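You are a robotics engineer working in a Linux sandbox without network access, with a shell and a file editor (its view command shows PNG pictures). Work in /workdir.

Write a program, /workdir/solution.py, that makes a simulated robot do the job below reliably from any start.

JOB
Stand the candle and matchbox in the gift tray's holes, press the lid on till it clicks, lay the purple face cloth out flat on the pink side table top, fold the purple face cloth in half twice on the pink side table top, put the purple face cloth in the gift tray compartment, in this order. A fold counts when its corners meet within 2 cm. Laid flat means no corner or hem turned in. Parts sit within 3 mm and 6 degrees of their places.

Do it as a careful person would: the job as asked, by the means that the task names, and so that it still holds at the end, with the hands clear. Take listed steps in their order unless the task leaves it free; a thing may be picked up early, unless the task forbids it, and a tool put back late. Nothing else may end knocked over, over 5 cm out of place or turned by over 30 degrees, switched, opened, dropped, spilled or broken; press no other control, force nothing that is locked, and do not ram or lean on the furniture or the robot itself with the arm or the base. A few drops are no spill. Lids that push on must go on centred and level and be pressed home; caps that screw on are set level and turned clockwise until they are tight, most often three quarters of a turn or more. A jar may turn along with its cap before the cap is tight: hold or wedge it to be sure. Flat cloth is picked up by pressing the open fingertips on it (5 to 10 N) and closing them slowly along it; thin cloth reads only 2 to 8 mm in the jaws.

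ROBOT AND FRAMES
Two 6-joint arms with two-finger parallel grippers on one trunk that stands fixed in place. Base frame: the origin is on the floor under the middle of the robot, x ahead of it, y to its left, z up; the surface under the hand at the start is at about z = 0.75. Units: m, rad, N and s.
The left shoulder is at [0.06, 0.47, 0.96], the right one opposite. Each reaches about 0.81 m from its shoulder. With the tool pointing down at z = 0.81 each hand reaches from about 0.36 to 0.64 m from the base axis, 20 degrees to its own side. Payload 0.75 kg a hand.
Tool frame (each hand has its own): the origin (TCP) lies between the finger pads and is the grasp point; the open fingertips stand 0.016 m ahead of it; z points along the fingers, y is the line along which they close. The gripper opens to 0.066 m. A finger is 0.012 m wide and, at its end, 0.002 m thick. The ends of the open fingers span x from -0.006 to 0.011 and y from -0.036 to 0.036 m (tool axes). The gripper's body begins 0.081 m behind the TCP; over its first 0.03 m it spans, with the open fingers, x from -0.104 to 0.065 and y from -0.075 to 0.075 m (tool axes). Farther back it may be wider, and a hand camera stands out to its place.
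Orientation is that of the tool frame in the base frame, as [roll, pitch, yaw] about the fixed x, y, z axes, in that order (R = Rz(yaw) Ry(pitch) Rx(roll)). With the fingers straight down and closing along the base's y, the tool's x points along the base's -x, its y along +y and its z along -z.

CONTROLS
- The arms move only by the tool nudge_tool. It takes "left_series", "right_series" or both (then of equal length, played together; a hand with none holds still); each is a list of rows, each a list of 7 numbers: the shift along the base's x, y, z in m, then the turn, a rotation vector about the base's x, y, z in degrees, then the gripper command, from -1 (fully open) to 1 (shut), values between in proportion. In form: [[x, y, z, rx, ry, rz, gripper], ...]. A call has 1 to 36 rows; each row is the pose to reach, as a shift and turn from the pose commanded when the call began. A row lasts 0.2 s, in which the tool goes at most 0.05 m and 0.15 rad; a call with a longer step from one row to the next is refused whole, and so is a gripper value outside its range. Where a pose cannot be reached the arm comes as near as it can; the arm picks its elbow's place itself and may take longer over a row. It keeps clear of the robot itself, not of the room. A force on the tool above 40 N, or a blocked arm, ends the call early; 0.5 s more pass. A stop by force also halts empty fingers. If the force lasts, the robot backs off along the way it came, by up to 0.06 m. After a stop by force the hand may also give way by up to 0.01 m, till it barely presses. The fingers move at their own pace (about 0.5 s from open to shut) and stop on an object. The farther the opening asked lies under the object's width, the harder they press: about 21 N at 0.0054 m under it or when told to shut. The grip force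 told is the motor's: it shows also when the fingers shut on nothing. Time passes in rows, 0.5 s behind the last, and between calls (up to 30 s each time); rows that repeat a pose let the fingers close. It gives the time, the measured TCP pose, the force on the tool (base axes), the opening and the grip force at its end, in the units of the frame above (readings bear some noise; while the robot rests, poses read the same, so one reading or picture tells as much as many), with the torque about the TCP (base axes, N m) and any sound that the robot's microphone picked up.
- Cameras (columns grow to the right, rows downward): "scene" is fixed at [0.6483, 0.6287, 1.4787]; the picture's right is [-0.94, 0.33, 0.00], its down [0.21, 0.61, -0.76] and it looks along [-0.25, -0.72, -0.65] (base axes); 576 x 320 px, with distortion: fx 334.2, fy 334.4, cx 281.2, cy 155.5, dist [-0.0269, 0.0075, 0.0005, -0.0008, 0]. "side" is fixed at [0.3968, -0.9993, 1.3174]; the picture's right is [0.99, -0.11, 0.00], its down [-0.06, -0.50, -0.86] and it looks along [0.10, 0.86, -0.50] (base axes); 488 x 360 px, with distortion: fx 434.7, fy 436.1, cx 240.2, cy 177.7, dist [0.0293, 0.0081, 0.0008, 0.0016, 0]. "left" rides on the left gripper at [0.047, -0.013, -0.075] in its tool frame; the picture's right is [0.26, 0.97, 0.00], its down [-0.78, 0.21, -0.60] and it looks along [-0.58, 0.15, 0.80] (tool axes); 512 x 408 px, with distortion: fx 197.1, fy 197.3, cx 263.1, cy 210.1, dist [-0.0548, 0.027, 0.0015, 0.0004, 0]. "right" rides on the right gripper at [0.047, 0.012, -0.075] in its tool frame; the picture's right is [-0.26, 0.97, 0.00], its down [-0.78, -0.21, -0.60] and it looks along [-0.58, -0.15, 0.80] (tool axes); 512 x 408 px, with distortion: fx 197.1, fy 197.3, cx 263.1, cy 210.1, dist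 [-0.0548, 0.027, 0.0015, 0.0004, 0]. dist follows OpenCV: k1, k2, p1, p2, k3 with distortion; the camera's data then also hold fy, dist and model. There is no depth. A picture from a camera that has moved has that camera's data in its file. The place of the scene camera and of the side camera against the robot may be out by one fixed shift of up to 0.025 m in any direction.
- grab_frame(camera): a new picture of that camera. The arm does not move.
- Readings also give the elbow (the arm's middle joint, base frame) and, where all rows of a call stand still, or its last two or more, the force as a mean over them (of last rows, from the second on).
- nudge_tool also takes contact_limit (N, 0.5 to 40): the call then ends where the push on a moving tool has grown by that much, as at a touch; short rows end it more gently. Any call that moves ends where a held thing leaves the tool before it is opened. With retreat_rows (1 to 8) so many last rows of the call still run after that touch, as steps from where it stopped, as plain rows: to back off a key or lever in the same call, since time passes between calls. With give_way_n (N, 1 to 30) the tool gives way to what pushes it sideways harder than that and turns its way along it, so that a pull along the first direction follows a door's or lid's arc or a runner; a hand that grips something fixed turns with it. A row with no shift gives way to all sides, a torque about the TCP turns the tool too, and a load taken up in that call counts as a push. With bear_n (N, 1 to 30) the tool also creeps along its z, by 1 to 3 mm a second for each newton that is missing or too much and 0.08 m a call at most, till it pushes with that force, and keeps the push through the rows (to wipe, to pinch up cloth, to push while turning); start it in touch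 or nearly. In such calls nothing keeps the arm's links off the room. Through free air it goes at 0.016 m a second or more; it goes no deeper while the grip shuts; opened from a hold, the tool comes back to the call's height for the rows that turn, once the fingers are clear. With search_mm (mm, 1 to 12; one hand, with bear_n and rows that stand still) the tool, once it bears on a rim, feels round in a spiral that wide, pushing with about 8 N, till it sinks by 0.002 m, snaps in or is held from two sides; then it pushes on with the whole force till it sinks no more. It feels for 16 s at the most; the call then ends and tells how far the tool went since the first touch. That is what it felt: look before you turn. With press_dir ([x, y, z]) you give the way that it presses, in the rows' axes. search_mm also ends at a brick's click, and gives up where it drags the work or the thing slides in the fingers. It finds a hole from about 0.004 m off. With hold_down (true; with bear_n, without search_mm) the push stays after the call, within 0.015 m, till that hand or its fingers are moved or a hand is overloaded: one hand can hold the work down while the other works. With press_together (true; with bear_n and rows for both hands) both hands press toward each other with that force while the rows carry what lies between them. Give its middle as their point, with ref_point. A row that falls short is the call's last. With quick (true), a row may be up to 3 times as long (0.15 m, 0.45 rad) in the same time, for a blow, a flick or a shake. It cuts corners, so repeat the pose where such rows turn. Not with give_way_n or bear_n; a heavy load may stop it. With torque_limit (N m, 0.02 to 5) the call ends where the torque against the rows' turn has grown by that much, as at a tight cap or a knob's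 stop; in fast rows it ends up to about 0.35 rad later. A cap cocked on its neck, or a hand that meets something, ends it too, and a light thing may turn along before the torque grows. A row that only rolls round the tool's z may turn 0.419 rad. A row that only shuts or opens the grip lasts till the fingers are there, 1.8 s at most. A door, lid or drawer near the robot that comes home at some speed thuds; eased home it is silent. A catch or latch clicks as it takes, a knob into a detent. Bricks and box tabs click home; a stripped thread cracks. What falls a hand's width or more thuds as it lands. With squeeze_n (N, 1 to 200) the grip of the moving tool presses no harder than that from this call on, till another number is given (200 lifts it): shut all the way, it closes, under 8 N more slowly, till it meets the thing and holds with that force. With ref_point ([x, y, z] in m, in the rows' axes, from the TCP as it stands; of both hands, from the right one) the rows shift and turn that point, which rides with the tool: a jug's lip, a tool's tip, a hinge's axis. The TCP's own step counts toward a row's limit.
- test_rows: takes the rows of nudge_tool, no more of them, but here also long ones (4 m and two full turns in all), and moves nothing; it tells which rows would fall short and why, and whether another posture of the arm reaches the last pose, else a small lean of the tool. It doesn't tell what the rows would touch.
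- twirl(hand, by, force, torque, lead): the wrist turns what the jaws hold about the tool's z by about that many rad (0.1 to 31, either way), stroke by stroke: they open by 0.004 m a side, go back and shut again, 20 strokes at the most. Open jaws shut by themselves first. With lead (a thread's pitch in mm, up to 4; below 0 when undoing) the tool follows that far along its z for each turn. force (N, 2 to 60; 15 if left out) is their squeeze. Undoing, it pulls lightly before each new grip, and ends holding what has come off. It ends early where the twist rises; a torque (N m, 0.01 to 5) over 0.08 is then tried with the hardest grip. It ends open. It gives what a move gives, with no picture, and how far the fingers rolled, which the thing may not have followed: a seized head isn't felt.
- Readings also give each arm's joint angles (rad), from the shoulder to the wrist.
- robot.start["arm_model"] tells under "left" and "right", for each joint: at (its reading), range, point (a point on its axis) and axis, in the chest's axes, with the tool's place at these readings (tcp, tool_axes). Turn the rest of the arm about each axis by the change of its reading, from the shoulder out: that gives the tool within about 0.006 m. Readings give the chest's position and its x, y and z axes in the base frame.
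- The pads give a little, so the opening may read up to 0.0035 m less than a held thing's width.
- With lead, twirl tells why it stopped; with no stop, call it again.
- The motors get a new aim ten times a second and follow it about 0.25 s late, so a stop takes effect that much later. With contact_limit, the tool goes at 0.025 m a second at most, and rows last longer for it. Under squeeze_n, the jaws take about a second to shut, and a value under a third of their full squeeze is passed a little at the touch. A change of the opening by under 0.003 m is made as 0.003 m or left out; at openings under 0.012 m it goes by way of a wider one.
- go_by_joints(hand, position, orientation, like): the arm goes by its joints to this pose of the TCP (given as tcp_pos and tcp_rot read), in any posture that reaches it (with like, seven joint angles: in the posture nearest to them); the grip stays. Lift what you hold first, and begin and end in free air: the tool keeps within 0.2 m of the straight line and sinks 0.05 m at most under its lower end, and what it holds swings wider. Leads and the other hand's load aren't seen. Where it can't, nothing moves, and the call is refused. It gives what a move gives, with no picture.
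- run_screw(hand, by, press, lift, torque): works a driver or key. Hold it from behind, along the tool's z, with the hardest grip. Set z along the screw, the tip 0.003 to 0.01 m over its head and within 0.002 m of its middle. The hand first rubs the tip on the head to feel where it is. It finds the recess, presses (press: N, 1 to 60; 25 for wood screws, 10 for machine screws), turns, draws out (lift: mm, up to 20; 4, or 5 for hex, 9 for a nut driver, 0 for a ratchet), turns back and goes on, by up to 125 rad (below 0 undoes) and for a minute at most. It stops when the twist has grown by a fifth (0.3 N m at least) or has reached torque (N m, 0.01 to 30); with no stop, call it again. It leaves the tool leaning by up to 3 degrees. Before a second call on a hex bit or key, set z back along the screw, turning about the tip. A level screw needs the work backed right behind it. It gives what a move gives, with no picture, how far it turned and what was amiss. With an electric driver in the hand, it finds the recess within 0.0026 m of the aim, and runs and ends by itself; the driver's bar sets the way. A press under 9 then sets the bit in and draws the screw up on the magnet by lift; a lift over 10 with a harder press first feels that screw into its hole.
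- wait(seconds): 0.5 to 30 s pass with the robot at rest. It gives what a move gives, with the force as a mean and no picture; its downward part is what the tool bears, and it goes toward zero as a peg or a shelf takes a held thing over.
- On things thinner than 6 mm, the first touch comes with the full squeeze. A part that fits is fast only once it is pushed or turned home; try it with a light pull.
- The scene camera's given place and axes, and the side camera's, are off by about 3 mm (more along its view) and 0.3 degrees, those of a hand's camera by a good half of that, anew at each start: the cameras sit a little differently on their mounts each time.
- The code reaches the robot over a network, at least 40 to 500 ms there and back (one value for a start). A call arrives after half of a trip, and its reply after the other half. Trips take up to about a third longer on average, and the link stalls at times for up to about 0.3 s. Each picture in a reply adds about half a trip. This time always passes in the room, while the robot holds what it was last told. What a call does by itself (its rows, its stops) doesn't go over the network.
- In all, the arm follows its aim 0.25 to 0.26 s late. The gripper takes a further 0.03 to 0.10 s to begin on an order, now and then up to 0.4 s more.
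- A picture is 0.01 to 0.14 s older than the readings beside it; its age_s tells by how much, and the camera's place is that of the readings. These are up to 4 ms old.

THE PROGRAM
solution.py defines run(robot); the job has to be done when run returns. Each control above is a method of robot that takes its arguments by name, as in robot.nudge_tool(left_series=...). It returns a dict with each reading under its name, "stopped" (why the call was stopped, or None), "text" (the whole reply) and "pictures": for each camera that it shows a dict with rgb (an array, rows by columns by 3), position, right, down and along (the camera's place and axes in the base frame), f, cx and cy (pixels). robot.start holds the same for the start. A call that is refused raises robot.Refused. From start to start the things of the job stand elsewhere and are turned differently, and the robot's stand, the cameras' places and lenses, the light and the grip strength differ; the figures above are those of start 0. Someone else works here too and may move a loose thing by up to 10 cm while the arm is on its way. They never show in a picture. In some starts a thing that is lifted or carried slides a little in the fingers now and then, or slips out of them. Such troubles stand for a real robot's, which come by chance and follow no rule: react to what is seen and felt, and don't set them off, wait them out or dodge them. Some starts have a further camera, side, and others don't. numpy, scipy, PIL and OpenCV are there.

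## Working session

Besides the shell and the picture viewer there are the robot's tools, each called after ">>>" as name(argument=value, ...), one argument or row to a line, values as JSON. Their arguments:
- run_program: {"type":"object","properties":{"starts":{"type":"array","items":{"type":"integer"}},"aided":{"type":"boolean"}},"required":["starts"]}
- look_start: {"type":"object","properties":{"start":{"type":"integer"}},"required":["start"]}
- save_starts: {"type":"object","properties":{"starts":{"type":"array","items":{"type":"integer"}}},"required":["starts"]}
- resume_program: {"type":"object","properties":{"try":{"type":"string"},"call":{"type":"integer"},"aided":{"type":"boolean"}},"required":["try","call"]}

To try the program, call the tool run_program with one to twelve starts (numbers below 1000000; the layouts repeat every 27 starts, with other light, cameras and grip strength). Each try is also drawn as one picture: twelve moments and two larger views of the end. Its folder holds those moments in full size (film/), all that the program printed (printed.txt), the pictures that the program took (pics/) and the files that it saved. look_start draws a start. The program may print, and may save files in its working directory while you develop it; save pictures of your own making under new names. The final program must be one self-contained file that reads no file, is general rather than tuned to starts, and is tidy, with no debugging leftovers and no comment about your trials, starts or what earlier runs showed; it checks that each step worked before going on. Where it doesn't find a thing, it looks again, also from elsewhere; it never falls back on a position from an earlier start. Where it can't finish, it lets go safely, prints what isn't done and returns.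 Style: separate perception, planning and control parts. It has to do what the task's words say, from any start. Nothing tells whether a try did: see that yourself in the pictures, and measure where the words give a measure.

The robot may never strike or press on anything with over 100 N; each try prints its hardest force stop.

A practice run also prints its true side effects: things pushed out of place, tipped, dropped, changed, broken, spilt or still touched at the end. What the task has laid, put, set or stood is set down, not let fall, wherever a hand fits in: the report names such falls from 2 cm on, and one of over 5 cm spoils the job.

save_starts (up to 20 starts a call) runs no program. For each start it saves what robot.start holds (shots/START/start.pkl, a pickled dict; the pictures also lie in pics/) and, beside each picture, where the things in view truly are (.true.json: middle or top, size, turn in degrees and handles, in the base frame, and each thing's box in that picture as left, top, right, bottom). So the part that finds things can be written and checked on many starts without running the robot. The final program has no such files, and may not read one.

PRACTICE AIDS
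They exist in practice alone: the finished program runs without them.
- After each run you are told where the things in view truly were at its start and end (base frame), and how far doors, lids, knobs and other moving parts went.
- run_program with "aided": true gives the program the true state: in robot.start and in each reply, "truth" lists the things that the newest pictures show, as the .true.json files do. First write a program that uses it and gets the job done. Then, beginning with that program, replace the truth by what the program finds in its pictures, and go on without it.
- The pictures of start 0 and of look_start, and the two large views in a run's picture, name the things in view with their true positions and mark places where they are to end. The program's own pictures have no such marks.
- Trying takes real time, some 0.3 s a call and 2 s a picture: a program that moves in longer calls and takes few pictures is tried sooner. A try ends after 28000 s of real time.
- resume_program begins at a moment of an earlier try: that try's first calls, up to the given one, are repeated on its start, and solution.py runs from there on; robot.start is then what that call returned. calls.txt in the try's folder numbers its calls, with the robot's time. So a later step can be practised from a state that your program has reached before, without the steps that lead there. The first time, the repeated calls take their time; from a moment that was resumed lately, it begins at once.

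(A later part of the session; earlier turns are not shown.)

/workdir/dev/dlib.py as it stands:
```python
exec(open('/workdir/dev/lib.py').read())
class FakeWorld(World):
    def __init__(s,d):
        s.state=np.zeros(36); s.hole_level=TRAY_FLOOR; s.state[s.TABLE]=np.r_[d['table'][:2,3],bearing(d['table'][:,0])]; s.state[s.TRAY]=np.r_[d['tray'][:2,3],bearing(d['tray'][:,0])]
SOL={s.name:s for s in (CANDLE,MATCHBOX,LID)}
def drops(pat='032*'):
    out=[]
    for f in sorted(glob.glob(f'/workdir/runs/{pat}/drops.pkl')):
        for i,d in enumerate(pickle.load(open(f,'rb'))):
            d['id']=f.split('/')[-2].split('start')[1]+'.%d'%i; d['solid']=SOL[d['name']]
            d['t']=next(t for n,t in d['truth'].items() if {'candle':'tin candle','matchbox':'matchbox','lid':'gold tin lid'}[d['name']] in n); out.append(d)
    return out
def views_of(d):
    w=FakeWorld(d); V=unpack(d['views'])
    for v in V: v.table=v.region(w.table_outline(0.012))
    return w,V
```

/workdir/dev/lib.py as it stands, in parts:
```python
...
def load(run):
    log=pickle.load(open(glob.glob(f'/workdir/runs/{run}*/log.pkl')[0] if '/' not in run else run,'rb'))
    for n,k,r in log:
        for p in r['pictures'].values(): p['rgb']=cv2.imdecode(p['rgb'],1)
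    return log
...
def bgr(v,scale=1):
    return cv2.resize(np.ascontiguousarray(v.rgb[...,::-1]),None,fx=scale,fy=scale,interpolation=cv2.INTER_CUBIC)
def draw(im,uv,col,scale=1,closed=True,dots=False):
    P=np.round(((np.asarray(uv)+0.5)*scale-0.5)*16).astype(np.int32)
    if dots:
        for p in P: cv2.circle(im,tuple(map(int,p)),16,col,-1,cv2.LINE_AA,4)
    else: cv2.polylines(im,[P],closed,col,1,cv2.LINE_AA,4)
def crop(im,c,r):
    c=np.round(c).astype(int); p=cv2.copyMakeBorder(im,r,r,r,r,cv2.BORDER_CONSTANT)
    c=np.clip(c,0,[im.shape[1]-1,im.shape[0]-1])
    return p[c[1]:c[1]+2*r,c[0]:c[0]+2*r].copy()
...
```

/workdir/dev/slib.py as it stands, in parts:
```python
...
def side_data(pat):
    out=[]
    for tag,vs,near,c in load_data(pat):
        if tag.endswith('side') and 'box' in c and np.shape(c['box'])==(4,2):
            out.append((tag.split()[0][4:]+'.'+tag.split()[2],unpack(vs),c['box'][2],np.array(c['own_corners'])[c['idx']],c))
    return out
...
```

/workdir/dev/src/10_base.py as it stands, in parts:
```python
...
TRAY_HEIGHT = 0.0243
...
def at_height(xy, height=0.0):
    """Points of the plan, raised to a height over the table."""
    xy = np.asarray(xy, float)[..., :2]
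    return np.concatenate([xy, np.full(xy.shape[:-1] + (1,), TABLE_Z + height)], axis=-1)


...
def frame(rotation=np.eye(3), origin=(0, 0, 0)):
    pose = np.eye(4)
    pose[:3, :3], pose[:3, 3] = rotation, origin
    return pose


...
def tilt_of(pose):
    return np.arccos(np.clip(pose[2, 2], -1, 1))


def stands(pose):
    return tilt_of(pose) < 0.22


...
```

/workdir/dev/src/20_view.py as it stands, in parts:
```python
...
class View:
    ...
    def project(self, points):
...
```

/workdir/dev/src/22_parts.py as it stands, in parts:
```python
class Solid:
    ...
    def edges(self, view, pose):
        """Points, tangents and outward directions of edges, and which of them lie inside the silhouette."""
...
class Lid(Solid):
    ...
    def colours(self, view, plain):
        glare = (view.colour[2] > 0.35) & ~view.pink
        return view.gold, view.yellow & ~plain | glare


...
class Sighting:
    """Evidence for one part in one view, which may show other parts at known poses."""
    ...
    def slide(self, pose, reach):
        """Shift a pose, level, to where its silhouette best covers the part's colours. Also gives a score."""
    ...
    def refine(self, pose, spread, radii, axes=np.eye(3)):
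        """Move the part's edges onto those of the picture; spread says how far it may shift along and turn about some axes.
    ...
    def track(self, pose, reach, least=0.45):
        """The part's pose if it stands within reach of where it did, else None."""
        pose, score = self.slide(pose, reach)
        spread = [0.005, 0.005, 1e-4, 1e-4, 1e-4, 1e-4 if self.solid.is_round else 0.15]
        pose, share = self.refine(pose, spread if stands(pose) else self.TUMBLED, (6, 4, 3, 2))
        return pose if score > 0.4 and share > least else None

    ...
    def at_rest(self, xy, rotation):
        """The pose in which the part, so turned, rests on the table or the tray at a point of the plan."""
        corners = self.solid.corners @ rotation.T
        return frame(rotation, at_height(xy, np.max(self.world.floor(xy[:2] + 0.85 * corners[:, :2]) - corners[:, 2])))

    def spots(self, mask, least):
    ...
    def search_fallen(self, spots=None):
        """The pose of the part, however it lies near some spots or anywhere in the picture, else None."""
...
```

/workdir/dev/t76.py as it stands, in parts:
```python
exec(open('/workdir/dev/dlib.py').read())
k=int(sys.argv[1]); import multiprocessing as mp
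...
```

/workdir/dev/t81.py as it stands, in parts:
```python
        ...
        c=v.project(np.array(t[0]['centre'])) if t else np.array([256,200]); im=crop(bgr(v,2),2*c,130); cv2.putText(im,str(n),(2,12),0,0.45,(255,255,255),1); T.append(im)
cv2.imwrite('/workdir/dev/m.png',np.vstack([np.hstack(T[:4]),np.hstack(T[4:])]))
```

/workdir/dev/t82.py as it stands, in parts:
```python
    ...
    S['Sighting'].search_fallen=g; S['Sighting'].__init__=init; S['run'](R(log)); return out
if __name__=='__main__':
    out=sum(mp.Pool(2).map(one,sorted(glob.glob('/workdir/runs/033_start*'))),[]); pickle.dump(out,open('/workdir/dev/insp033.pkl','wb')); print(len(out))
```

```bash
cd /workdir; cat > dev/t83.py <<'E'
exec(open('/workdir/dev/dlib.py').read()); import multiprocessing as mp
D=pickle.load(open('/workdir/dev/insp033.pkl','rb'))
for d in D: d['solid']=SOL[d['name']]
def setup(d):
    w,V=views_of(d); w.hole_level=d['hole']; return Sighting(V[0],d['solid'],w,[(SOL[n],p) for n,p in d['others']])
def one(d):
    s=setup(d); s.solid=copy(s.solid); s.solid.least_score=0; p=s.search_fallen(d['spots']); c=np.array(d['t']['centre']); v=s.view
    if p is None: return d['id']+' None',None
    sc=s.slide(p,0)[1]; sh=s.refine(p,[1e-5]*6,(2,))[1]
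    im=bgr(v,2); draw(im,v.project(d['solid'].edges(v,p)[0]),(0,255,0),2,dots=True); im=crop(im,2*v.project(c),100); cv2.putText(im,d['id'],(2,12),0,0.45,(255,255,255),1)
    m=cv2.resize(np.uint8(np.dstack([s.marks*255,(s.votes>0)*160,(s.votes>0)*160])),None,fx=2,fy=2,interpolation=cv2.INTER_NEAREST)
    return '%s %s true %d est %d %s slide %.2f share %.2f'%(d['id'],'close' if d['spots'] is not None else 'far',d['t']['tilt'],np.degrees(tilt_of(p)),np.round((p[:3,3]-c)*1e3),sc,sh),np.vstack([im,crop(m,2*v.project(c),100)])
if __name__=='__main__':
    cv2.setNumThreads(1); sel=[]
    for st in ('102','93','96'): sel+=[d for d in D if d['id'].startswith(st+'.') and d['name']=='lid'][:3]
    R=mp.Pool(2).map(one,sel); print('\n'.join(r[0] for r in R)); cv2.imwrite('/workdir/dev/m.png',np.hstack([r[1] for r in R if r[1] is not None]))
E
python3 dev/t83.py
```

```text
102.4 far true 48 est 78 [-7. -3. 36.] slide 0.33 share 0.71
102.5 close true 48 est 69 [-14.  -6.  33.] slide 0.36 share 0.38
102.6 far true 48 est 71 [-18.  -9.  35.] slide 0.39 share 0.38
93.13 far true 46 est 46 [ 2. -1.  8.] slide 0.44 share 0.77
93.14 close true 46 est 48 [-0. -3. 11.] slide 0.33 share 0.65
93.15 far true 46 est 68 [-17. -12.  36.] slide 0.42 share 0.39
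96.15 far true 48 est 79 [-0.  3. 36.] slide 0.32 share 0.64
96.16 far true 48 est 43 [ -4. 221. -13.] slide 0.43 share 0.74
96.17 close true 48 est 67 [ -7. 231.  -3.] slide -0.08 share 0.48
```

View /workdir/dev/m.png

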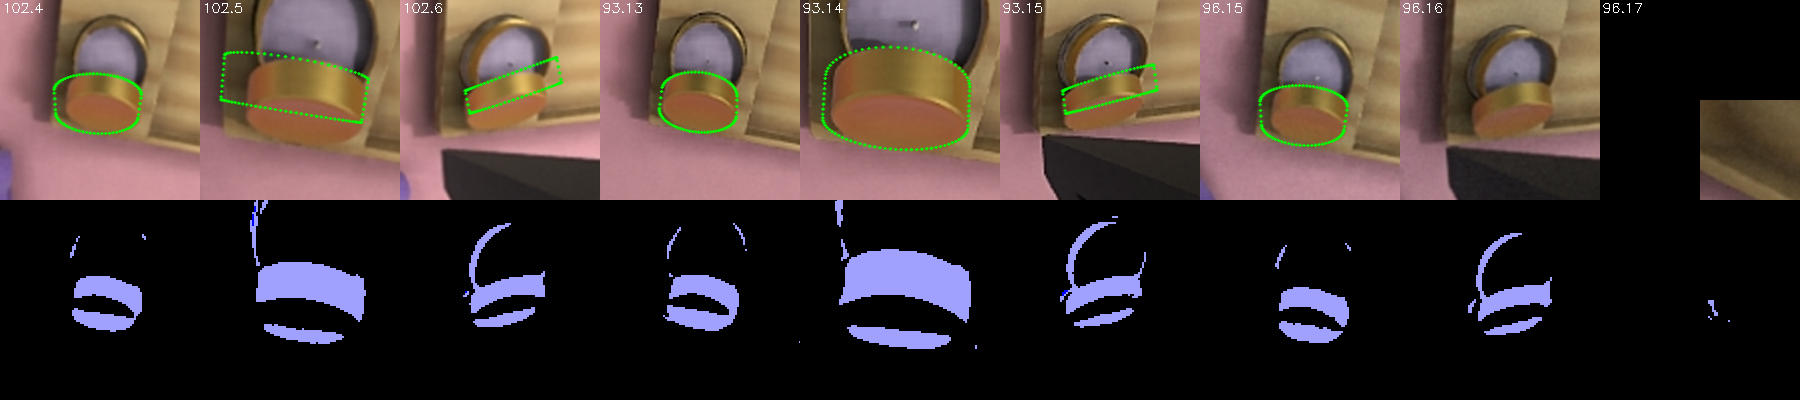

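```bash
cd /workdir; python3 - <<'E'
p='dev/src/22_parts.py'; s=open(p).read()
def rep(a,b):
    global s
    assert s.count(a)==1,(a,s.count(a)); s=s.replace(a,b)
rep('''        glare = (view.colour[2] > 0.35) & ~view.pink
        return view.gold, view.yellow & ~plain | glare
''','''        """It mirrors the lamp as white and the table as copper."""
        redness, blueness, light = view.colour[:3]
        metal = view.gold | (redness > 0.42) & (blueness < -0.1) & ~view.dark
        return metal, metal | view.yellow & ~plain | (light > 0.35) & ~view.pink
''')
rep('''        """The pose in which the part, so turned, rests on the table or the tray at a point of the plan."""
        corners = self.solid.corners @ rotation.T
        return frame(rotation, at_height(xy, np.max(self.world.floor(xy[:2] + 0.85 * corners[:, :2]) - corners[:, 2])))
''','''        """The pose in which the part, so turned, rests at a point of the plan. Only upright will it stay on the candle."""
        corners = self.solid.corners @ rotation.T
        floor = np.minimum(self.world.floor(xy[:2] + 0.85 * corners[:, :2]), np.inf if stands(rotation) else TRAY_HEIGHT)
        return frame(rotation, at_height(xy, np.max(floor - corners[:, 2])))
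''')
open(p,'w').write(s)
E
python3 dev/t83.py; cat > dev/t84.py <<'E'
exec(open('/workdir/dev/t83.py').read().split("if __name__")[0])
cv2.setNumThreads(1)
sel=[d for d in D if d['spots'] is not None and d['name']=='lid']
print('\n'.join(r[0] for r in mp.Pool(2).map(one,sel)))
E
python3 dev/t84.py | grep -v "^102\|^93\|^96"
```

```text
102.4 far true 48 est 44 [ 5.  3. -2.] slide 0.69 share 0.69
102.5 close true 48 est 44 [ 4.  4. -3.] slide 0.72 share 0.62
102.6 far true 48 est 45 [-10. 215. -13.] slide 0.41 share 0.82
93.13 far true 46 est 44 [ 4.  0. -1.] slide 0.76 share 0.73
93.14 close true 46 est 44 [ 4.  1. -3.] slide 0.84 share 0.74
93.15 far true 46 est 45 [-13. 212. -12.] slide 0.44 share 0.48
96.15 far true 48 est 44 [12.  9. -2.] slide 0.67 share 0.69
96.16 far true 48 est 44 [ -5. 221. -13.] slide 0.49 share 0.88
96.17 close true 48 est 67 [ -7. 231.  -3.] slide -0.05 share 0.48
100.8 close true 38 est 34 [-6. -7.  4.] slide 0.89 share 0.68
100.10 close true 0 est 0 [-10.  -8.   0.] slide 0.96 share 0.86
101.11 close true 142 est 38 [ 2. -2.  1.] slide 0.95 share 0.76
101.13 close true 180 est 0 [ 3. -1.  0.] slide 0.96 share 0.38
101.15 close true 180 est 0 [ 3. -1.  0.] slide 0.95 share 0.47
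101.18 close true 180 est 0 [ 3. -1.  0.] slide 0.96 share 0.51
101.21 close true 180 est 0 [ 2. -1.  0.] slide 0.95 share 0.66
101.24 close true 177 est 0 [ 2. -2. -1.] slide 0.95 share 0.55
101.26 close true 180 est 0 [ 3. -1.  0.] slide 0.96 share 0.41
101.28 close true 180 est 0 [ 3. -1.  0.] slide 0.96 share 0.42
101.30 close true 180 est 0 [ 3. -2.  0.] slide 0.96 share 0.47
101.32 close true 90 est 92 [ 3. -1. -2.] slide 0.96 share 0.97
101.34 close true 0 est 0 [ 2. -1.  0.] slide 0.96 share 0.86
92.12 close true 0 est 0 [ 5. -2.  0.] slide 0.95 share 0.83
```

```bash
cd /workdir; python3 - <<'E'
p='dev/src/22_parts.py'; s=open(p).read()
a="return pose if score > 0.4 and share > least else None"
assert a in s
s=s.replace(a,"return pose if score > 0.85 or score > 0.4 and share > least else None")
open(p,'w').write(s)
E
cp -r dev/src dev/src_033; cat dev/src/44_cloth_plan.py
```

```text
@dataclass
class Pinch:
    """A way to pick up cloth: the inner finger presses on spot, and the outer one comes along inward."""

    side: str
    corner: Corner
    spot: np.ndarray
    inward: np.ndarray
    gap: float
    pose: np.ndarray


class ClothWork:
    """Brings the cloth over to the free part of the table, flattens it, folds it and packs it."""

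    GAP, DEPTH, MARGIN = 0.048, 0.036, 0.011
    MOST_LEAN = 0.64
    HANG, BESIDE = 0.32, 0.07

    # How much farther than onto its mirror image a fold is taken, along and to the left of its way:
    # cloth slips back as it is let go, and the outer layers run short round the second crease.
    FIRST_ALLOWANCE = np.array([[0.006, 0.008], [0.011, 0.001]])
    SECOND_ALLOWANCE = np.array([0.0145, 0.004])

    def __init__(self, hands):
        self.hands, self.world = hands, hands.world
        self.chance = np.random.default_rng(0)
        self.near = self.stack = None

    @property
    def origin(self):
        wall = carry(invert(self.world.table) @ self.world.tray, np.c_[rectangle(TRAY_HALF), np.zeros(4)])
        return np.array([-TABLE_HALF[0], wall[:, 1].max()])

    def place(self, depth, across):
        """A point of the plan by its distances from the table's near edge and from the tray."""
        return carry(self.world.table, np.r_[self.origin + [depth, across], 0])[:2]

    def measure(self, points):
        """The reverse of place."""
        return carry(invert(self.world.table), at_height(points))[..., :2] - self.origin

    def in_order(self, corners):
        """Counter-clockwise corners, beginning with the near right one."""
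        return np.roll(corners, -np.argmin(self.measure(corners).sum(axis=1)), axis=0)

    # ---- Looking

    def find(self):
        """Look for the cloth from one place after another."""
        spots = [("right", spot) for spot in lookouts(self.world)] + [("left", at_height(self.place(0.15, 0.2)))]
        for side, spot in [("scene", None)] + spots:
            if side in SIDES:
                view = self.view_from_above(side, spot)
            else:
                view = View(self.hands.picture(side))
                view.table = view.region(self.world.table_outline())
            points = cloth_points(view, self.world)
            if len(points):
                self.near = points[:, :2].mean(axis=0)
                yield
        raise Unfinished("the cloth was not found")

    def view_from_above(self, side, spot):
        hands, other = self.hands, SIDES[side == "left"]
        hands.gap[side] = FULL_OPENING
        hands.travel({side: hands.viewpoint(side, at_height(spot), 0.42), other: hands.rest(other)})
        return hands.look(side)

    def survey(self, layers=1):
        """The cloth's outline, from as many views as it takes."""
        hands, heights = self.hands, layer_heights(layers) + (layers > 1) * self.world.floor(self.near)
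        side = "left" if self.measure(self.near)[1] > -0.05 else "right"
        views = [self.view_from_above(side, self.near)]
        outline = Outline(views, self.near, heights)
        while outline.area and not outline.whole and len(views) < 3:
            views.append(hands.look_at(side, at_height(outline.points[outline.cut].mean(axis=0)), 0.36))
            outline = Outline(views, outline.middle, heights)
        if outline.area:
            self.near = outline.middle
        return outline

    def corner_near(self, side, point, within):
        """The corner that a hand's camera shows near a point, or None."""
        return Outline([self.hands.look(side)], point, reach=0.07).corner_near(point, within)

    def views_from_side(self, point, angles):
        """The left hand's views of a point from low over the table, along several bearings."""
        hands, world, views = self.hands, self.world, []
        rotations = [leaning(upright(angle), 1.2, angle) for angle in angles]
        poses = [frame(rotation, at_height(point - 0.165 * heading(angle), 0.037) - rotation @ world.mount["left"][:3, 3])
                 for rotation, angle in zip(rotations, angles)]
        before = world.tool("left"), world.angles["left"]
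        if hands.swing("left", shifted(poses[0], UP * 0.12), np.array([0.5, 0.5, 2.2, 0, -0.9, 0])):
            for pose in poses:
                hands.follow({"left": [pose]}, 0.025)
                views.append(world.hand_view("left", hands.picture("left")))
            hands.shift(["left"], UP * 0.12)
        hands.swing("left", *before)
        return views

    # ---- Picking up and letting go

    def plan_pinch(self, side, corner, wanted=None, gap=GAP):
        """The pinch at a corner that the hand can make with its jaws closing nearest to a direction."""
        first, second = unit(corner.runs)
        wanted = corner.inward if wanted is None else wanted
        options = [(share, unit(first + share * (second - first))) for share in np.linspace(0, 1, 9)]
        for share, inward in sorted(options, key=lambda option: -option[1] @ wanted):
            aside = unit(corner.inward - (corner.inward @ inward) * inward) * abs(2 * share - 1)
            spot = corner.point + self.DEPTH * inward + self.MARGIN * aside
            pinch = self.pinch_at(side, corner, spot, inward, gap)
            if pinch:
                return pinch
        return None

    def pinch_at(self, side, corner, spot, inward, gap, step=0.0):
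        """A pinch that the hand can make, or None. The inner finger stands higher than the outer by step."""
        middle = spot - inward * gap / 2
        azimuth = self.world.linkage[side].azimuth(middle)
        yaw = azimuth + wrap(bearing(inward) + np.pi / 2 - azimuth, np.pi)
        floors = {self.world.floor(spot - way * inward) for way in np.arange(-0.006, gap + 0.006, 0.003)}
        if self.measure(spot)[0] < 0.008 or len(floors) > 1:
            return None
        for lean in sorted(np.arange(-0.4, self.MOST_LEAN + 0.01, 0.04), key=abs):
            rotation = leaning(leaning(upright(yaw), lean, yaw), np.arcsin(step / gap), bearing(inward))
            pose = tip_pose(at_height(middle, self.world.floor(spot) + 0.003 + step / 2), rotation)
            shut = shifted(pose, np.r_[spot - middle, 0.02])
            if (self.hands.reaches(side, pose) and self.hands.reaches(side, shut)
                    and self.world.is_free(np.r_[hand_points(pose, gap), hand_points(shut, 0)])):
                return Pinch(side, corner, spot, inward, gap, pose)
        return None

    def hover(self, pinches, height=0.1):
        hands = self.hands
        hands.gap.update({pinch.side: pinch.gap for pinch in pinches})
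        goals = {side: self.hands.rest(side) for side in SIDES}
        goals.update({pinch.side: hands.within_reach(pinch.side, shifted(pinch.pose, UP * height)) for pinch in pinches})
        return hands.travel(goals)

    def look_closely(self, pinch):
        """The pinch, planned anew from the hand's own picture of its corner."""
        corner = self.corner_near(pinch.side, pinch.corner.point, 0.025)
        close = corner and pinch.corner.doubt is not None and self.plan_pinch(pinch.side, corner, pinch.inward, pinch.gap)
        return close or pinch

    def close_on(self, pinches, lies_flat=False):
        """Make the pinches, and note where the inner fingers came down."""
        self.hands.touch({pinch.side: pinch.pose for pinch in pinches}, 7)
        for pinch in pinches:
            pinch.spot = self.world.tip(pinch.side)[:2] + pinch.inward * pinch.gap / 2
            if lies_flat:
                self.world.felt_height(pinch.side, 0.003)
        self.hands.slide_jaws({pinch.side: np.r_[pinch.inward, 0] for pinch in pinches}, 0, 7)

    def lift(self, pinches):
        """Raise the pinches a little. Tells whether all hold; if not, all let go."""
        sides = [pinch.side for pinch in pinches]
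        self.hands.shift(sides, UP * 0.035)
        if all(map(self.hands.holds, sides)):
            return True
        self.let_go(sides)
        return False

    def pick_up_corners(self, pinches):
        self.hover(pinches)
        self.close_on([self.look_closely(pinch) for pinch in pinches])
        return self.lift(pinches)

    def let_go(self, sides, sweep=np.zeros(2), gap=0.045):
        """Open the jaws, brush along the table by sweep and lift the hands."""
        hands = self.hands
        hands.grip(sides, gap)
        poses = {side: shifted(self.world.tool(side), np.r_[sweep, 0]) for side in sides}
        hands.follow({side: [pose, shifted(pose, UP * 0.02 - 0.05 * pose[:3, 2])] for side, pose in poses.items()}, 0.02)

    def holding(self, side, point, height, yaw, lean=0.0):
        """The most upright free pose with the fingertips over a point, leaning away from the shoulder."""
        tip = at_height(point, height)
        azimuth = self.world.linkage[side].azimuth(tip)
        poses = [hand_pose(tip, yaw, angle, azimuth)
                 for angle in sorted(np.arange(-0.4, 0.95, 0.03), key=lambda angle: abs(angle - lean))]
        poses = [pose for pose in poses if self.hands.reaches(side, pose)] or [self.hands.within_reach(side, poses[-1])]
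        return next((pose for pose in poses if self.world.is_free(hand_points(pose, 0.02))), poses[0])

    def holding_both(self, middle, hem, height, yaws):
        """Poses for both hands at the ends of a hem, leaning apart if they need the room."""
        for lean in np.arange(0.1, 0.8, 0.1):
            poses = {side: self.holding(side, middle + sign * hem / 2, height, yaws[side], lean)
                     for side, sign in zip(SIDES, (1, -1))}
            if distance_between(poses) > 0.055:
                break
        return poses

    def carry_both(self, steps, pace=0.03):
        """Take both hands through a list of pose pairs. Tells whether both still hold the cloth."""
        self.hands.follow({side: [step[side] for step in steps] for side in SIDES}, pace)
        return all(map(self.hands.holds, SIDES))

    def hem(self):
        return (self.world.tip("left") - self.world.tip("right"))[:2]

    # ---- Flattening

    def lay_by_corner(self, side):
        """Lift the cloth by the one point that a hand holds, and trail it out over the free part of the table."""
        start = self.world.tip(side)[:2]
        over, first, end = (self.place(*spot) for spot in (
            ((0.06, 0.17), (0.06, 0.23), (0.27, 0.08)) if side == "right" else ((0.26, 0.33), (0.23, 0.29), (0.05, 0.08))))
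        rest = self.place(0.26, -0.2) if self.measure(start)[1] < -0.2 else (start + over) / 2
        way = [(start, 0.3), (rest, 0.42), (over, 0.39), (first, 0.28), ((first + end) / 2, 0.12), (end, 0.018)]
        azimuth = self.world.linkage[side].azimuth
        self.hands.follow({side: [self.holding(side, point, height, azimuth(point)) for point, height in way]}, 0.03)
        if self.hands.holds(side):
            self.near = (over + end) / 2
        else:
            self.near = self.world.tip(side)[:2]
        self.let_go([side])

    def stretch(self):
        """Move the hands apart until the cloth between them stops them. Returns the span."""
        spans = [np.linalg.norm(self.hem())]
        while spans[-1] < 0.28 and all(map(self.hands.holds, SIDES)):
            self.hands.shift(["left"], np.r_[0.012 * unit(self.hem()), 0], 0.004)
            spans.append(np.linalg.norm(self.hem()))
            if len(spans) > 2 and spans[-1] - spans[-2] < 0.007:
                break
        return spans[-1] - 0.004

    def spread(self):
        """Hang the cloth from both hands, pull its top edge straight and draw it over the table's edge."""
        world = self.world
        hem, start = self.hem(), (world.tip("left") + world.tip("right"))[:2] / 2
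        across = self.place(0, 1) - self.place(0, 0)
        swing, span = wrap(bearing(across) - bearing(hem)), np.linalg.norm(hem)
        hang = self.place(0.14, self.BESIDE + min(span, 0.2) / 2)
        first = {side: yaw_of(world.tool(side)) for side in SIDES}
        yaws = {side: np.clip(wrap(first[side] + swing), *limits)
                for side, limits in zip(SIDES, ((-1.6, 0.8), (-0.8, 1.6)))}
        steps = [self.holding_both(start + share * (hang - start),
                                   heading(bearing(hem) + share * swing) * (span - share * max(0.01, span - 0.2)), height,
                                   {side: first[side] + share * (yaws[side] - first[side]) for side in SIDES})
                 for share, height in ((0.05, 0.08), (0.3, 0.2), (0.6, 0.28), (1, self.HANG))]
        if self.carry_both(steps):
            span = self.stretch()
            far = np.clip(PLATFORM[0] + 0.33 - self.place(0, 0)[0], 0.268, 0.305)
            way = [(-0.015, 0.31), (-0.015, 0.13), (0.1, 0.04), (far - 0.03, 0.025), (far, 0.016)]
            steps = [self.holding_both(self.place(depth, self.BESIDE + span / 2), span * across, height, yaws)
                     for depth, height in way]
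        if all(map(self.hands.holds, SIDES)) and self.carry_both(steps):
            self.near = self.place(0.16, self.BESIDE + span / 2)
            return self.let_go(SIDES, self.place(0.01, 0) - self.place(0, 0))
        self.recover()

    def recover(self):
        """Lay the cloth down after a hand has lost it."""
        holders = [side for side in SIDES if self.hands.holds(side)][:1]
        empty = [side for side in SIDES if side not in holders]
        self.hands.grip(empty, 0.045)
        self.hands.travel({side: self.hands.rest(side) for side in empty}, 0.2)
        for side in holders:
            self.lay_by_corner(side)

    def rate_pair(self, a, b):
        """How likely it is that holding two points of the outline leads to a flat cloth."""
        length, way = np.linalg.norm(b.point - a.point), unit(b.point - a.point)
        trust = [0.0 if corner.doubt is None else 0.15 + 0.85 / (1 + (corner.doubt / 4.5) ** 4) for corner in (a, b)]
        runs = [min(1, max(corner.runs @ toward * (unit(corner.runs) @ toward > 0.97)) / length)
                for corner, toward in ((a, way), (b, -way))]
        is_hem = np.exp(-((length - CLOTH_SIDE) / 0.018) ** 2) * min(trust) * (0.5 + sum(runs))
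        return 2 * is_hem + np.dot(trust, 1 + 0.7 * np.square(runs)) + 10 * min(length, 0.24) - 2.5 * (length > 0.29)

    def choose_pair(self, outline, luck):
        """Pinches for both hands at the most promising two points, or None."""
        points = outline.corners + list(outline.edge_points())
        pairs = [(self.rate_pair(a, b) + 0.3 * unit(b.point - a.point)[1] + luck * self.chance.normal(), i, j)
                 for i, a in enumerate(points) for j, b in enumerate(points)
                 if np.linalg.norm(b.point - a.point) > 0.14 and b.point[1] > a.point[1] - 0.03]
        plan = cache(lambda side, index: self.plan_pinch(side, points[index]))
        for _, i, j in sorted(pairs, reverse=True):
            pinches = [plan("right", i), plan("left", j)]
            if all(pinches) and np.linalg.norm(pinches[0].spot - pinches[1].spot) > 0.12:
                poses = {pinch.side: shifted(pinch.pose, np.r_[pinch.inward * pinch.gap / 2, 0]) for pinch in pinches}
                if distance_between(poses, self.GAP) > 0.045:
                    return pinches
        return None

    def pinch_anywhere(self, outline):
        """A pinch at some point of the outline, or failing that inside it."""
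        points = list(outline.edge_points())
        for index in self.chance.permutation(len(points)):
            point = points[index]
            for depth, side in product((self.DEPTH, 0.07), SIDES):
                pinch = self.pinch_at(side, point, point.point + depth * point.inward, point.inward, self.GAP)
                if pinch:
                    return pinch
        raise Unfinished("the cloth is out of reach")

    def flat_corners(self, outline):
        """The cloth's corners if it lies flat, from the near right one counter-clockwise, or None."""
        if not outline.whole:
            return None
        corners = outline.box()
        sides = np.linalg.norm(corners - np.roll(corners, 1, axis=0), axis=1)
        if sides.min() < CLOTH_SIDE - 0.011 or outline.misfit(corners) > 0.009:
            return None
        return self.in_order(corners)

    def flatten(self):
        """Work the cloth until it lies flat where it can be folded. Returns its corners."""
        stale, search = 0, self.find()
        for _ in range(30):
            outline = self.near is not None and self.survey()
            if not outline or outline.area < 0.004:
                next(search)
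                continue
            corners = self.flat_corners(outline)
            if corners is not None and self.has_room(corners):
                return corners
            stale += 1
            pair = self.choose_pair(outline, 0.1 * stale) if stale < 5 else None
            if pair:
                if self.pick_up_corners(pair):
                    self.spread()
                continue
            stale = 0
            singles = [self.plan_pinch(side, corner) for corner in outline.corners for side in SIDES]
            single = min(filter(None, singles), key=lambda pinch: pinch.corner.doubt + self.chance.normal(), default=None)
            single = single or self.pinch_anywhere(outline)
            if self.pick_up_corners([single]):
                self.lay_by_corner(single.side)
        raise Unfinished("the cloth does not lie flat")

    # ---- Folding

    def has_room(self, corners):
        """Whether the hands can make both folds where the cloth lies."""
        depth, across = self.measure(corners).T
        return depth.max() < 0.333 and across[:2] @ [0.25, 0.75] > 0.036 and self.fold_pinches(corners) is not None

    def fold_pinches(self, corners):
        """Pinches for the two near corners, closing along the sides, or None."""
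        pinches = []
        for side, (near, far, other) in (("right", corners[[0, 1, 3]]), ("left", corners[[3, 2, 0]])):
            pinches.append(self.plan_pinch(side, Corner(near, np.array([other - near, far - near]), 0.0), far - near))
        return pinches if all(pinches) else None

    def laying(self, side, tip, rotation, way, gap):
        """A pose with the fingertips at tip, from which one finger is free to open along a way to a gap."""
        spare = np.r_[gap / 2 * way, 0.01]
        for lean in np.arange(0, 0.6, 0.04):
            pose = self.hands.posture(side, tip, leaning(rotation, lean, bearing(self.world.table[:, 0])), spare)
            if self.world.is_free(hand_points(shifted(pose, spare - 0.02 * UP), gap)):
                break
        return pose

    def arc(self, pinches, ends, way, gap, steps):
        """Carry pinched cloth through shares of the way to its ends, at given heights. The jaws end up mirrored."""
        paths = {}
        for pinch, end in zip(pinches, ends):
            spin = 2 * wrap(bearing(way) - bearing(pinch.inward))
            paths[pinch.side] = [self.laying(pinch.side, at_height(pinch.spot + share * (end - pinch.spot), height),
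                                             turn(UP * share * spin) @ pinch.pose[:3, :3], way, gap)
                                 for share, height in steps]
        self.hands.follow(paths, 0.02)
        return {side: path[-1] for side, path in paths.items()}

    def release(self, sides, way, gap):
        """Pin the cloth with one finger of each hand while the other opens along a way, and lift the hands."""
        hands = self.hands
        hands.press(sides, 4, 1.2)
        jaws = {side: self.world.tool(side)[:3, 1] for side in sides}
        hands.slide_jaws({side: -np.sign(axis[:2] @ way) * axis for side, axis in jaws.items()}, gap, 4)
        hands.shift(sides, UP * 0.07)

    def fold_over(self, pinches, ends, way, height, gap, aim_anew):
        """Fold pinched cloth over, and aim anew when it is nearly there."""
        sides = [pinch.side for pinch in pinches]
        self.arc(pinches, ends, way, gap, [(0.12, 0.06), (0.45, 0.105), (0.72, 0.075), (0.86, height + 0.028)])
        if not all(map(self.hands.holds, sides)):
            return self.recover()
        self.hands.settle(self.arc(pinches, aim_anew(), way, gap, [(0.96, height + 0.012), (1, height)]), 0.002, 2)
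        self.release(sides, way, gap)

    def first_fold(self, corners):
        """Lay the near hem on the far one."""
        pinches = self.fold_pinches(corners)
        self.hover(pinches)
        pinches = [self.look_closely(pinch) for pinch in pinches]
        self.close_on(pinches, lies_flat=True)
        if not self.lift(pinches):
            return
        way = unit(corners[1] + corners[2] - corners[0] - corners[3])
        offsets = np.array([pinch.spot - pinch.corner.point for pinch in pinches])
        offsets += self.FIRST_ALLOWANCE @ [way, left_of(way)] - 2 * np.outer(offsets @ way, way)

        def aim_anew():
            seen = [self.corner_near(pinch.side, far, 0.03) for pinch, far in zip(pinches, corners[1:3])]
            return [corner.point if corner else far for corner, far in zip(seen, corners[1:3])] + offsets

        self.near = corners.mean(axis=0) + way * CLOTH_SIDE / 4
        self.fold_over(pinches, corners[1:3] + offsets, way, 0.018, 0.052, aim_anew)

    def second_fold(self, corners):
        """Lay the strip's right end on its left one, so that the crease faces the tray."""
        way = unit(corners[3] - corners[0])
        start = corners[0] - left_of(way) * CLOTH_SIDE / 4
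        pinches = (self.pinch_at("left", None, start + 0.042 * way, way, gap, 0.005) for gap in (0.056, 0.048))
        pinch = next(filter(None, pinches), None)
        if not pinch:
            return
        self.hover([pinch])

        def end_shift(ends):
            view = self.hands.look("left")
            return way * Outline([view], ends.mean(axis=0), layer_heights(2), 0.1).edge_shift(ends, way)

        start = start + end_shift(corners[:2])
        self.close_on([pinch])
        if not self.lift([pinch]):
            return
        offset = pinch.spot - start
        end = (corners[3] - left_of(way) * CLOTH_SIDE / 4 + offset - 2 * (offset @ way) * way
               + self.SECOND_ALLOWANCE @ [way, left_of(way)])
        # With the leading finger a little lower, it smooths the end down as the jaws open.
        pinch.pose = frame(leaning(pinch.pose[:3, :3], -0.125, bearing(way)), pinch.pose[:3, 3])
        self.near = corners.mean(axis=0) + way * CLOTH_SIDE / 4
        self.fold_over([pinch], [end], way, 0.026, 0.058, lambda: [end + end_shift(corners[2:])])

    def folded_corners(self, layers):
        """The corners of the cloth's outline if that fits a neat stack of so many layers, else None."""
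        outline = self.survey(layers)
        if not outline.whole:
            return None
        corners = self.in_order(outline.box())
        sides = np.linalg.norm(corners - np.roll(corners, -1, axis=0), axis=1)
        expected = np.tile([0.137, 0.273 if layers == 2 else 0.137], 2)
        return corners if np.abs(sides - expected).max() < 0.02 and outline.misfit(corners) < 0.025 else None

    def slide(self, side, corners, goal):
        """Draw the folded cloth to a place and square to the tray, under open fingers. Returns its corners or None."""
        hands, middle = self.hands, corners.mean(axis=0)
        spin = wrap(bearing(self.world.tray[:, 0]) - bearing(corners[1] + corners[2] - corners[0] - corners[3]), np.pi / 2)
        pose = self.laying(side, at_height(middle, self.world.floor(middle) + 0.016),
                           upright(self.world.linkage[side].azimuth(middle)), unit(goal - middle), 0.058)
        self.hover([Pinch(side, None, middle, None, FULL_OPENING, pose)], 0.04)
        hands.touch({side: pose}, 3)
        hands.drag(side, np.r_[goal - middle, 0, UP * spin], 3)
        hands.shift([side], UP * 0.07)
        self.near = goal
        return self.folded_corners(4)

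    def corners_meet(self, within):
        """Whether the stack's four loose corners are seen to lie together, where a hand can look at them."""
        self.stack = self.slide("left", self.stack, self.place(0.222, 0.118))
        if self.stack is None:
            return False
        views = self.views_from_side(self.stack[2], np.radians([-22, -45, -68]) + bearing(self.world.table[:, 0]))
        if not views:
            print("The folded corners could be checked from above only.")
            return True
        ends = layer_ends(views, self.stack[2])
        return len(ends) > 1 and np.linalg.norm(ends[:, None] - ends, axis=2).max() < within

    def fold(self):
        """Lay the cloth out and fold it twice, beginning again if a fold turns out badly."""
        for within in (0.012, 0.012, 0.013, 0.013, 0.014, 0.015, 0.016, 0.017, 0.018, 0.02):
            self.first_fold(self.flatten())
            strip = self.folded_corners(2)
            if strip is not None:
                self.second_fold(strip)
                self.stack = self.folded_corners(4)
                if self.stack is not None and self.corners_meet(within):
                    return
        raise Unfinished("the folds did not come out neatly")

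    # ---- Packing

    def pack(self, corners, choosy):
        """Pinch all layers at their crease, and draw them over the tray's wall into the compartment.

        If choosy, a pinch is given up when its thickness shows that it has missed a layer or bunched them.
        """
        hands, middle = self.hands, corners.mean(axis=0)
        way = unit(corners[2] + corners[3] - corners[0] - corners[1])
        pinch = self.pinch_at("right", None, corners[:2].mean(axis=0) + 0.052 * way, way, FULL_OPENING, 0.012)
        if not pinch:
            return
        self.hover([pinch])
        hands.look("right")
        self.close_on([pinch])
        if choosy and not 0.0117 < self.world.opening["right"] < 0.0152:
            return self.release(["right"], -way, 0.058)
        if self.lift([pinch]):
            self.near = self.world.in_tray(COMPARTMENT)[:2]
            goal = self.near + pinch.spot - middle
            steps = [(pinch.spot - 0.02 * way, 0.06), (goal + 0.05 * way, 0.06), (goal, 0.035)]
            hands.follow({"right": [hands.posture("right", at_height(*step), pinch.pose[:3, :3]) for step in steps]}, 0.015)
            self.release(["right"], -way, 0.058)

    def stow(self):
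        """Bring the folded cloth into the compartment."""
        for attempt in range(8):
            goal = self.world.in_tray(COMPARTMENT)[:2]
            if self.world.floor(self.stack.mean(axis=0)) == TRAY_FLOOR:
                self.stack = self.slide("right", self.stack, goal)
            else:
                self.stack = self.slide("left", self.stack, self.place(self.measure(goal)[0], 0.118))
                if self.stack is not None:
                    self.pack(self.stack, attempt < 3)
                    self.stack = self.folded_corners(4)
            if self.stack is None:
                self.fold()
            elif all(self.world.floor(corner) == TRAY_FLOOR for corner in self.stack):
                return
        raise Unfinished("the cloth is not in the compartment")
```

```bash
cd /workdir; sed -n '10,200p' dev/src/24_cloth.py; cat dev/slib.py dev/t68.py dev/t65.py
```

```text
@dataclass
class Corner:
    """A corner of the cloth's outline, with the straight runs that leave it."""

    point: np.ndarray
    runs: np.ndarray
    doubt: float

    @property
    def inward(self):
        return unit(unit(self.runs).sum(axis=0))


def layer_heights(layers):
    """The heights between which the edges of a stack of cloth lie."""
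    return np.unique([CLOTH_THICKNESS, 0.006 * layers - 0.002])


class Outline:
    """The cloth as seen from above, put together from views."""

    CELL = 0.001

    def __init__(self, views, near, heights=(CLOTH_THICKNESS,), reach=0.33):
        self.origin = np.asarray(near)[:2] - reach
        span = np.arange(0, 2 * reach, self.CELL)
        grid = self.origin + np.stack(np.meshgrid(span, span), axis=-1)
        cover, self.light = np.full((2,) + grid.shape[:2], 2.0)
        for view, height in product(views, heights):
            uv = view.project(at_height(grid, height))
            seen = sample(view.hidden | shrunk(view.dark & ~view.purple & view.table, 2), uv, outside=1) == 0
            cover = np.where(seen, np.minimum(cover, sample(view.purple, uv)), cover)
            self.light = np.where(seen, sample(view.colour[2], uv), self.light)
        found = blobs(grown(shrunk((cover > 0.5) & (cover < 2), 1), 1), 400)
        self.area, self.corners, self.whole = 0.0, [], False
        self.points, self.cut = np.zeros((0, 2)), np.zeros(0, bool)
        if not found:
            return
        contour = max(cv2.findContours(np.uint8(found[0]), cv2.RETR_EXTERNAL, cv2.CHAIN_APPROX_NONE)[0], key=len)
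        self.area = cv2.contourArea(contour) * self.CELL ** 2
        ring = np.r_[contour[:, 0], contour[:1, 0]].astype(float)
        way = np.r_[0, np.cumsum(np.linalg.norm(np.diff(ring, axis=0), axis=1))]
        ring = np.transpose([np.interp(np.arange(0, way[-1]), way, values) for values in ring.T])
        self.cut = sample(grown(cover == 2, 4), ring, outside=1) > 0
        self.whole = self.cut.mean() < 0.02
        self.points = self.origin + self.CELL * gaussian_filter1d(ring, 1.0, axis=0, mode="wrap")
        self.middle = self.origin + self.CELL * np.argwhere(found[0]).mean(axis=0)[::-1]
        self.corners = sorted(self._find_corners(), key=lambda corner: corner.doubt)

    def corner_near(self, point, within):
        near = [corner for corner in self.corners if np.linalg.norm(corner.point - point) < within]
        return min(near, key=lambda corner: np.linalg.norm(corner.point - point), default=None)

    def edge_points(self, spacing=30):
        """Evenly spaced points of the outline, as blunt corners."""
        for index in range(0, len(self.points), spacing):
            along = self.points[(index + 15) % len(self.points)] - self.points[index - 15]
            inward = -left_of(along)
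            if not self.cut[index] and np.linalg.norm(along) > 0.025:
                yield Corner(self.points[index], 0.01 * (inward + np.outer([1, -1], unit(along))), None)

    def edge_shift(self, ends, way):
        """How far along a way the outline's edge now lies from the line between two points."""
        along = (self.points - ends[0]) @ (ends[1] - ends[0]) / np.sum((ends[1] - ends[0]) ** 2)
        across = (self.points - ends[0] - np.outer(along, ends[1] - ends[0])) @ way
        close = (np.abs(along - 0.5) < 0.42) & (np.abs(across) < 0.03) & ~self.cut
        return np.median(across[close]) if close.sum() > 20 else 0.0

    def box(self):
        """Corners of the rectangle that the outline's straight parts lie on, counter-clockwise."""
        corners = cv2.boxPoints(cv2.minAreaRect(np.float32(self.points))).astype(float)
        corners = corners[np.argsort(np.arctan2(*(corners - corners.mean(axis=0)).T[::-1]))]
        for _ in range(2):
            lines = []
            for a, b in zip(corners, np.roll(corners, -1, axis=0)):
                along, across = (self.points - a) @ (b - a) / np.sum((b - a) ** 2), (self.points - a) @ left_of(b - a)
                close = (np.abs(along - 0.5) < 0.42) & (across < 0.03)
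                slope, offset = np.polyfit(along[close], across[close], 1) if close.sum() > 20 else (0, 0)
                lines.append((a + offset * left_of(b - a), b - a + slope * left_of(b - a)))
            corners = np.array([crossing(*lines[k - 1], *lines[k]) for k in range(4)])
        return corners

    def misfit(self, corners):
        """The greatest distance between the outline and a polygon, either way."""
        polygon = np.concatenate([np.linspace(a, b, 100) for a, b in zip(corners, np.roll(corners, -1, axis=0))])
        distances = np.linalg.norm(polygon[:, None] - self.points[::2], axis=2)
        return max(distances.min(axis=0).max(), distances.min(axis=1).max())

    def _find_corners(self):
        ahead, behind = (unit(np.roll(self.points, step, axis=0) - self.points) for step in (-16, 16))
        convex = ahead[:, 0] * behind[:, 1] < ahead[:, 1] * behind[:, 0]
        sharpness = np.where(convex, np.sum(ahead * behind, axis=1), -1)
        peaks = (sharpness > -0.65) & (sharpness == maximum_filter1d(sharpness, 25, mode="wrap"))
        for index in np.flatnonzero(peaks):
            points, cut = np.roll(self.points, -index, axis=0), np.roll(self.cut, -index)
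            if not cut[np.arange(-15, 15)].any():
                yield self._corner(points, cut)

    def _corner(self, points, cut):
        """The corner at the first point of an outline, and how much it differs from a cloth's own."""
        lines, bends = [], []
        for side in (points, points[::-1]):
            middle = side[6:34].mean(axis=0)
            _, spread, axes = np.linalg.svd(side[6:34] - middle)
            lines.append((middle, axes[0] * np.sign(axes[0] @ (middle - points[0]))))
            bends.append(spread[1] / np.sqrt(28))
        (first, along), (second, other) = lines
        point = crossing(first, along, second, other)
        blunt = np.linalg.norm(points - point, axis=1).min()
        point = point if blunt < 0.006 else points[0]
        runs = []
        for side, (middle, direction) in zip((points, points[::-1]), lines):
            offsets = side[6:300] - point
            astray = np.abs(offsets @ left_of(direction)) > 0.003 + 0.12 * (offsets @ direction)
            runs.append(direction * max(0.01, offsets[np.argmax(np.r_[astray[1:], True])] @ direction))
        inside = point + np.mgrid[0.006:0.04:0.002, 0.006:0.04:0.002].reshape(2, -1).T @ [along, other]
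        shading = np.std(sample(self.light, (inside - self.origin) / self.CELL))
        skew = abs(np.arcsin(along @ other))
        doubt = skew / 0.2 + blunt / 0.003 + sum(bends) / 0.001 + shading / 0.08
        return Corner(point, np.array(runs), doubt)


def layer_ends(views, point):
    """Where the layers of a folded cloth end near a point, from its left profile in low views along several bearings."""
    reach, heights = np.arange(0.03, -0.045, -0.0005), np.arange(-0.012, 0.052, 0.0005)
    outwards, profiles = [left_of(point - view.pose[:2, 3]) for view in views], []
    for view, outward in zip(views, outwards):
        uv = view.project(at_height(point + reach[:, None] * outward) + heights[:, None, None] * UP)
        redness, blueness = (sample(channel, uv) for channel in view.colour[:2])
        found = blobs(grown(shrunk((blueness > 0.12) & (blueness > redness - 0.04), 1), 1), 100)
        if not found:
            return np.zeros((0, 2))
        profiles.append(np.where(found[0].any(axis=1), reach[found[0].argmax(axis=1)], -0.06))
    profile, rows = gaussian_filter1d(np.mean(profiles, axis=0), 1.0), []
    for sign in (1, -1):
        slanted = profile + sign * heights
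        peaks = (slanted == maximum_filter1d(slanted, 9)) & (profile > profile.max() - 0.032)
        rows += list(np.flatnonzero(peaks[4:-4]) + 4 - 3 * sign)
    return point + np.linalg.lstsq(outwards, maximum_filter1d(profiles, 5, axis=1)[:, rows], rcond=None)[0].T
exec(open('/workdir/dev/lib.py').read())
import os
def side_data(pat):
    out=[]
    for tag,vs,near,c in load_data(pat):
        if tag.endswith('side') and 'box' in c and np.shape(c['box'])==(4,2):
            out.append((tag.split()[0][4:]+'.'+tag.split()[2],unpack(vs),c['box'][2],np.array(c['own_corners'])[c['idx']],c))
    return out
def plane(v,point,cell=0.0005):
    out=left_of(point-v.pose[:2,3]); u=np.arange(0.03,-0.045,-cell); z=np.arange(0.052,-0.012,-cell)
    G=at_height(point+u[None,:,None]*out)+z[:,None,None]*UP
    return v.project(G).astype(np.float32),u,z,out
def onplane(v,point,P):
    e=v.pose[:3,3]; f=unit(point-e[:2]); t=((point-e[:2])@f)/((P[:,:2]-e[:2])@f); Q=e+(P-e)*t[:,None]
    return np.c_[(Q[:,:2]-point)@left_of(f),Q[:,2]-0.75]
def sp(T): return np.linalg.norm(T[:,None,:2]-T[:,:2],axis=2).max()*1e3
def profile(view,point,thr=0.16):
    uv,u,z,out=plane(view,point); red,blue=(sample(view.colour[k],uv) for k in (0,1))
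    m=blobs(grown(shrunk((blue>thr)&(blue>red-0.04),1),1),100)[0]
    return np.where(m.any(1),u[m.argmax(1)],-0.06)[::-1],z[::-1],out,m
def tips(V,point,lam=1.0,win=9,thr=0.16,sm=1.0,look=4):
    P=[profile(v,point,thr) for v in V]; U=np.array([p[0] for p in P]); z=P[0][1]; N=np.array([p[2] for p in P])
    S=gaussian_filter1d(U.mean(0),sm); rows=[]
    for sign in (1,-1):
        f=S+sign*lam*z; rows+=[r-sign*3 for r in np.flatnonzero((f==maximum_filter1d(f,win))&(S>S.max()-0.032)) if 3<r<len(z)-4]
    rows=np.array(sorted(rows)); W=maximum_filter1d(U,look+1,axis=1)[:,rows]
    X=np.linalg.lstsq(N,W,rcond=None)[0].T
    return np.c_[X,z[rows]],P
exec(open('/workdir/dev/slib.py').read())
S=sum([side_data(p) for p in sys.argv[1:]],[]); S.sort(key=lambda s:sp(s[3]))
E=np.array([[sp(T),sp(layer_ends(V,pt))] for name,V,pt,T,c in S]); d=E[:,1]-E[:,0]
print('bias %.1f sd %.1f corr %.2f'%(d.mean(),d.std(),np.corrcoef(E.T)[0,1])); print(' '.join('%s:%d/%d'%(s[0],*e) for s,e in zip(S,E)))
exec(open('/workdir/dev/slib.py').read())
S=side_data('029*'); S.sort(key=lambda s:sp(s[3])); tiles=[]
for name,V,pt,T,c in S[int(sys.argv[1])::2]:
    ims=[]
    for v in V:
        uv,u,z,out=plane(v,pt); im=cv2.remap(np.ascontiguousarray(v.rgb[...,::-1]),uv[...,0],uv[...,1],cv2.INTER_CUBIC)
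        m=sample(v.purple,uv)>0.5; cs=cv2.findContours(np.uint8(m),cv2.RETR_LIST,cv2.CHAIN_APPROX_NONE)[0]
        for q in onplane(v,pt,T): cv2.circle(im,(int((u[0]-q[0])/0.0005),int((z[0]-q[1])/0.0005)),1,(0,255,255),-1)
        ims.append(im)
    im=np.hstack(ims); cv2.putText(im,'%s %d'%(name,sp(T)),(2,124),0,0.4,(255,255,255),1); tiles.append(im)
while len(tiles)%3: tiles.append(tiles[0]*0)
cv2.imwrite('/workdir/dev/m.png',np.vstack([np.hstack(tiles[i:i+3]) for i in range(0,len(tiles),3)]))
```

```bash
cd /workdir; python3 dev/t68.py '029*' '030*'; ls runs | sed 's/_start.*//' | uniq -c | tail -12; python3 - <<'E'
exec(open('/workdir/dev/slib.py').read())
for pat in ('026*','027*','028*','029*','030*'):
    try: S=side_data(pat); print(pat,len(S),[len(s[1]) for s in S][:3])
    except Exception as e: print(pat,e)
E
```

```text
bias -3.4 sd 3.7 corr 0.71
73.1:5/2 88.0:5/6 74.0:7/6 80.0:8/7 71.1:9/5 85.0:9/9 67.0:9/8 82.0:10/3 71.2:10/10 86.0:11/10 77.2:11/6 87.0:11/7 79.0:11/9 68.2:11/10 71.0:12/10 70.0:12/11 76.0:12/11 69.1:12/7 68.1:12/10 67.1:13/11 68.0:14/10 83.0:14/12 82.0:14/13 72.0:14/9 76.2:15/11 78.0:15/12 83.0:15/14 73.2:15/11 74.1:16/7 75.1:16/16 82.0:16/14 70.2:16/12 77.0:16/15 78.1:16/14 73.0:18/15 67.2:18/15 76.1:19/13 69.2:19/16 70.1:20/19 90.0:20/9 69.0:21/15 72.2:23/16 72.1:23/22 78.2:28/13 81.0:29/11
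      3 022
      4 023
      4 024
      4 025
     10 026
      8 027
      4 028
     12 029
     12 030
      3 031
     12 032
      6 033
026* 0 []
027* 0 []
028* 0 []
029* 32 [3, 3, 3]
030* 13 [3, 3, 3]
```

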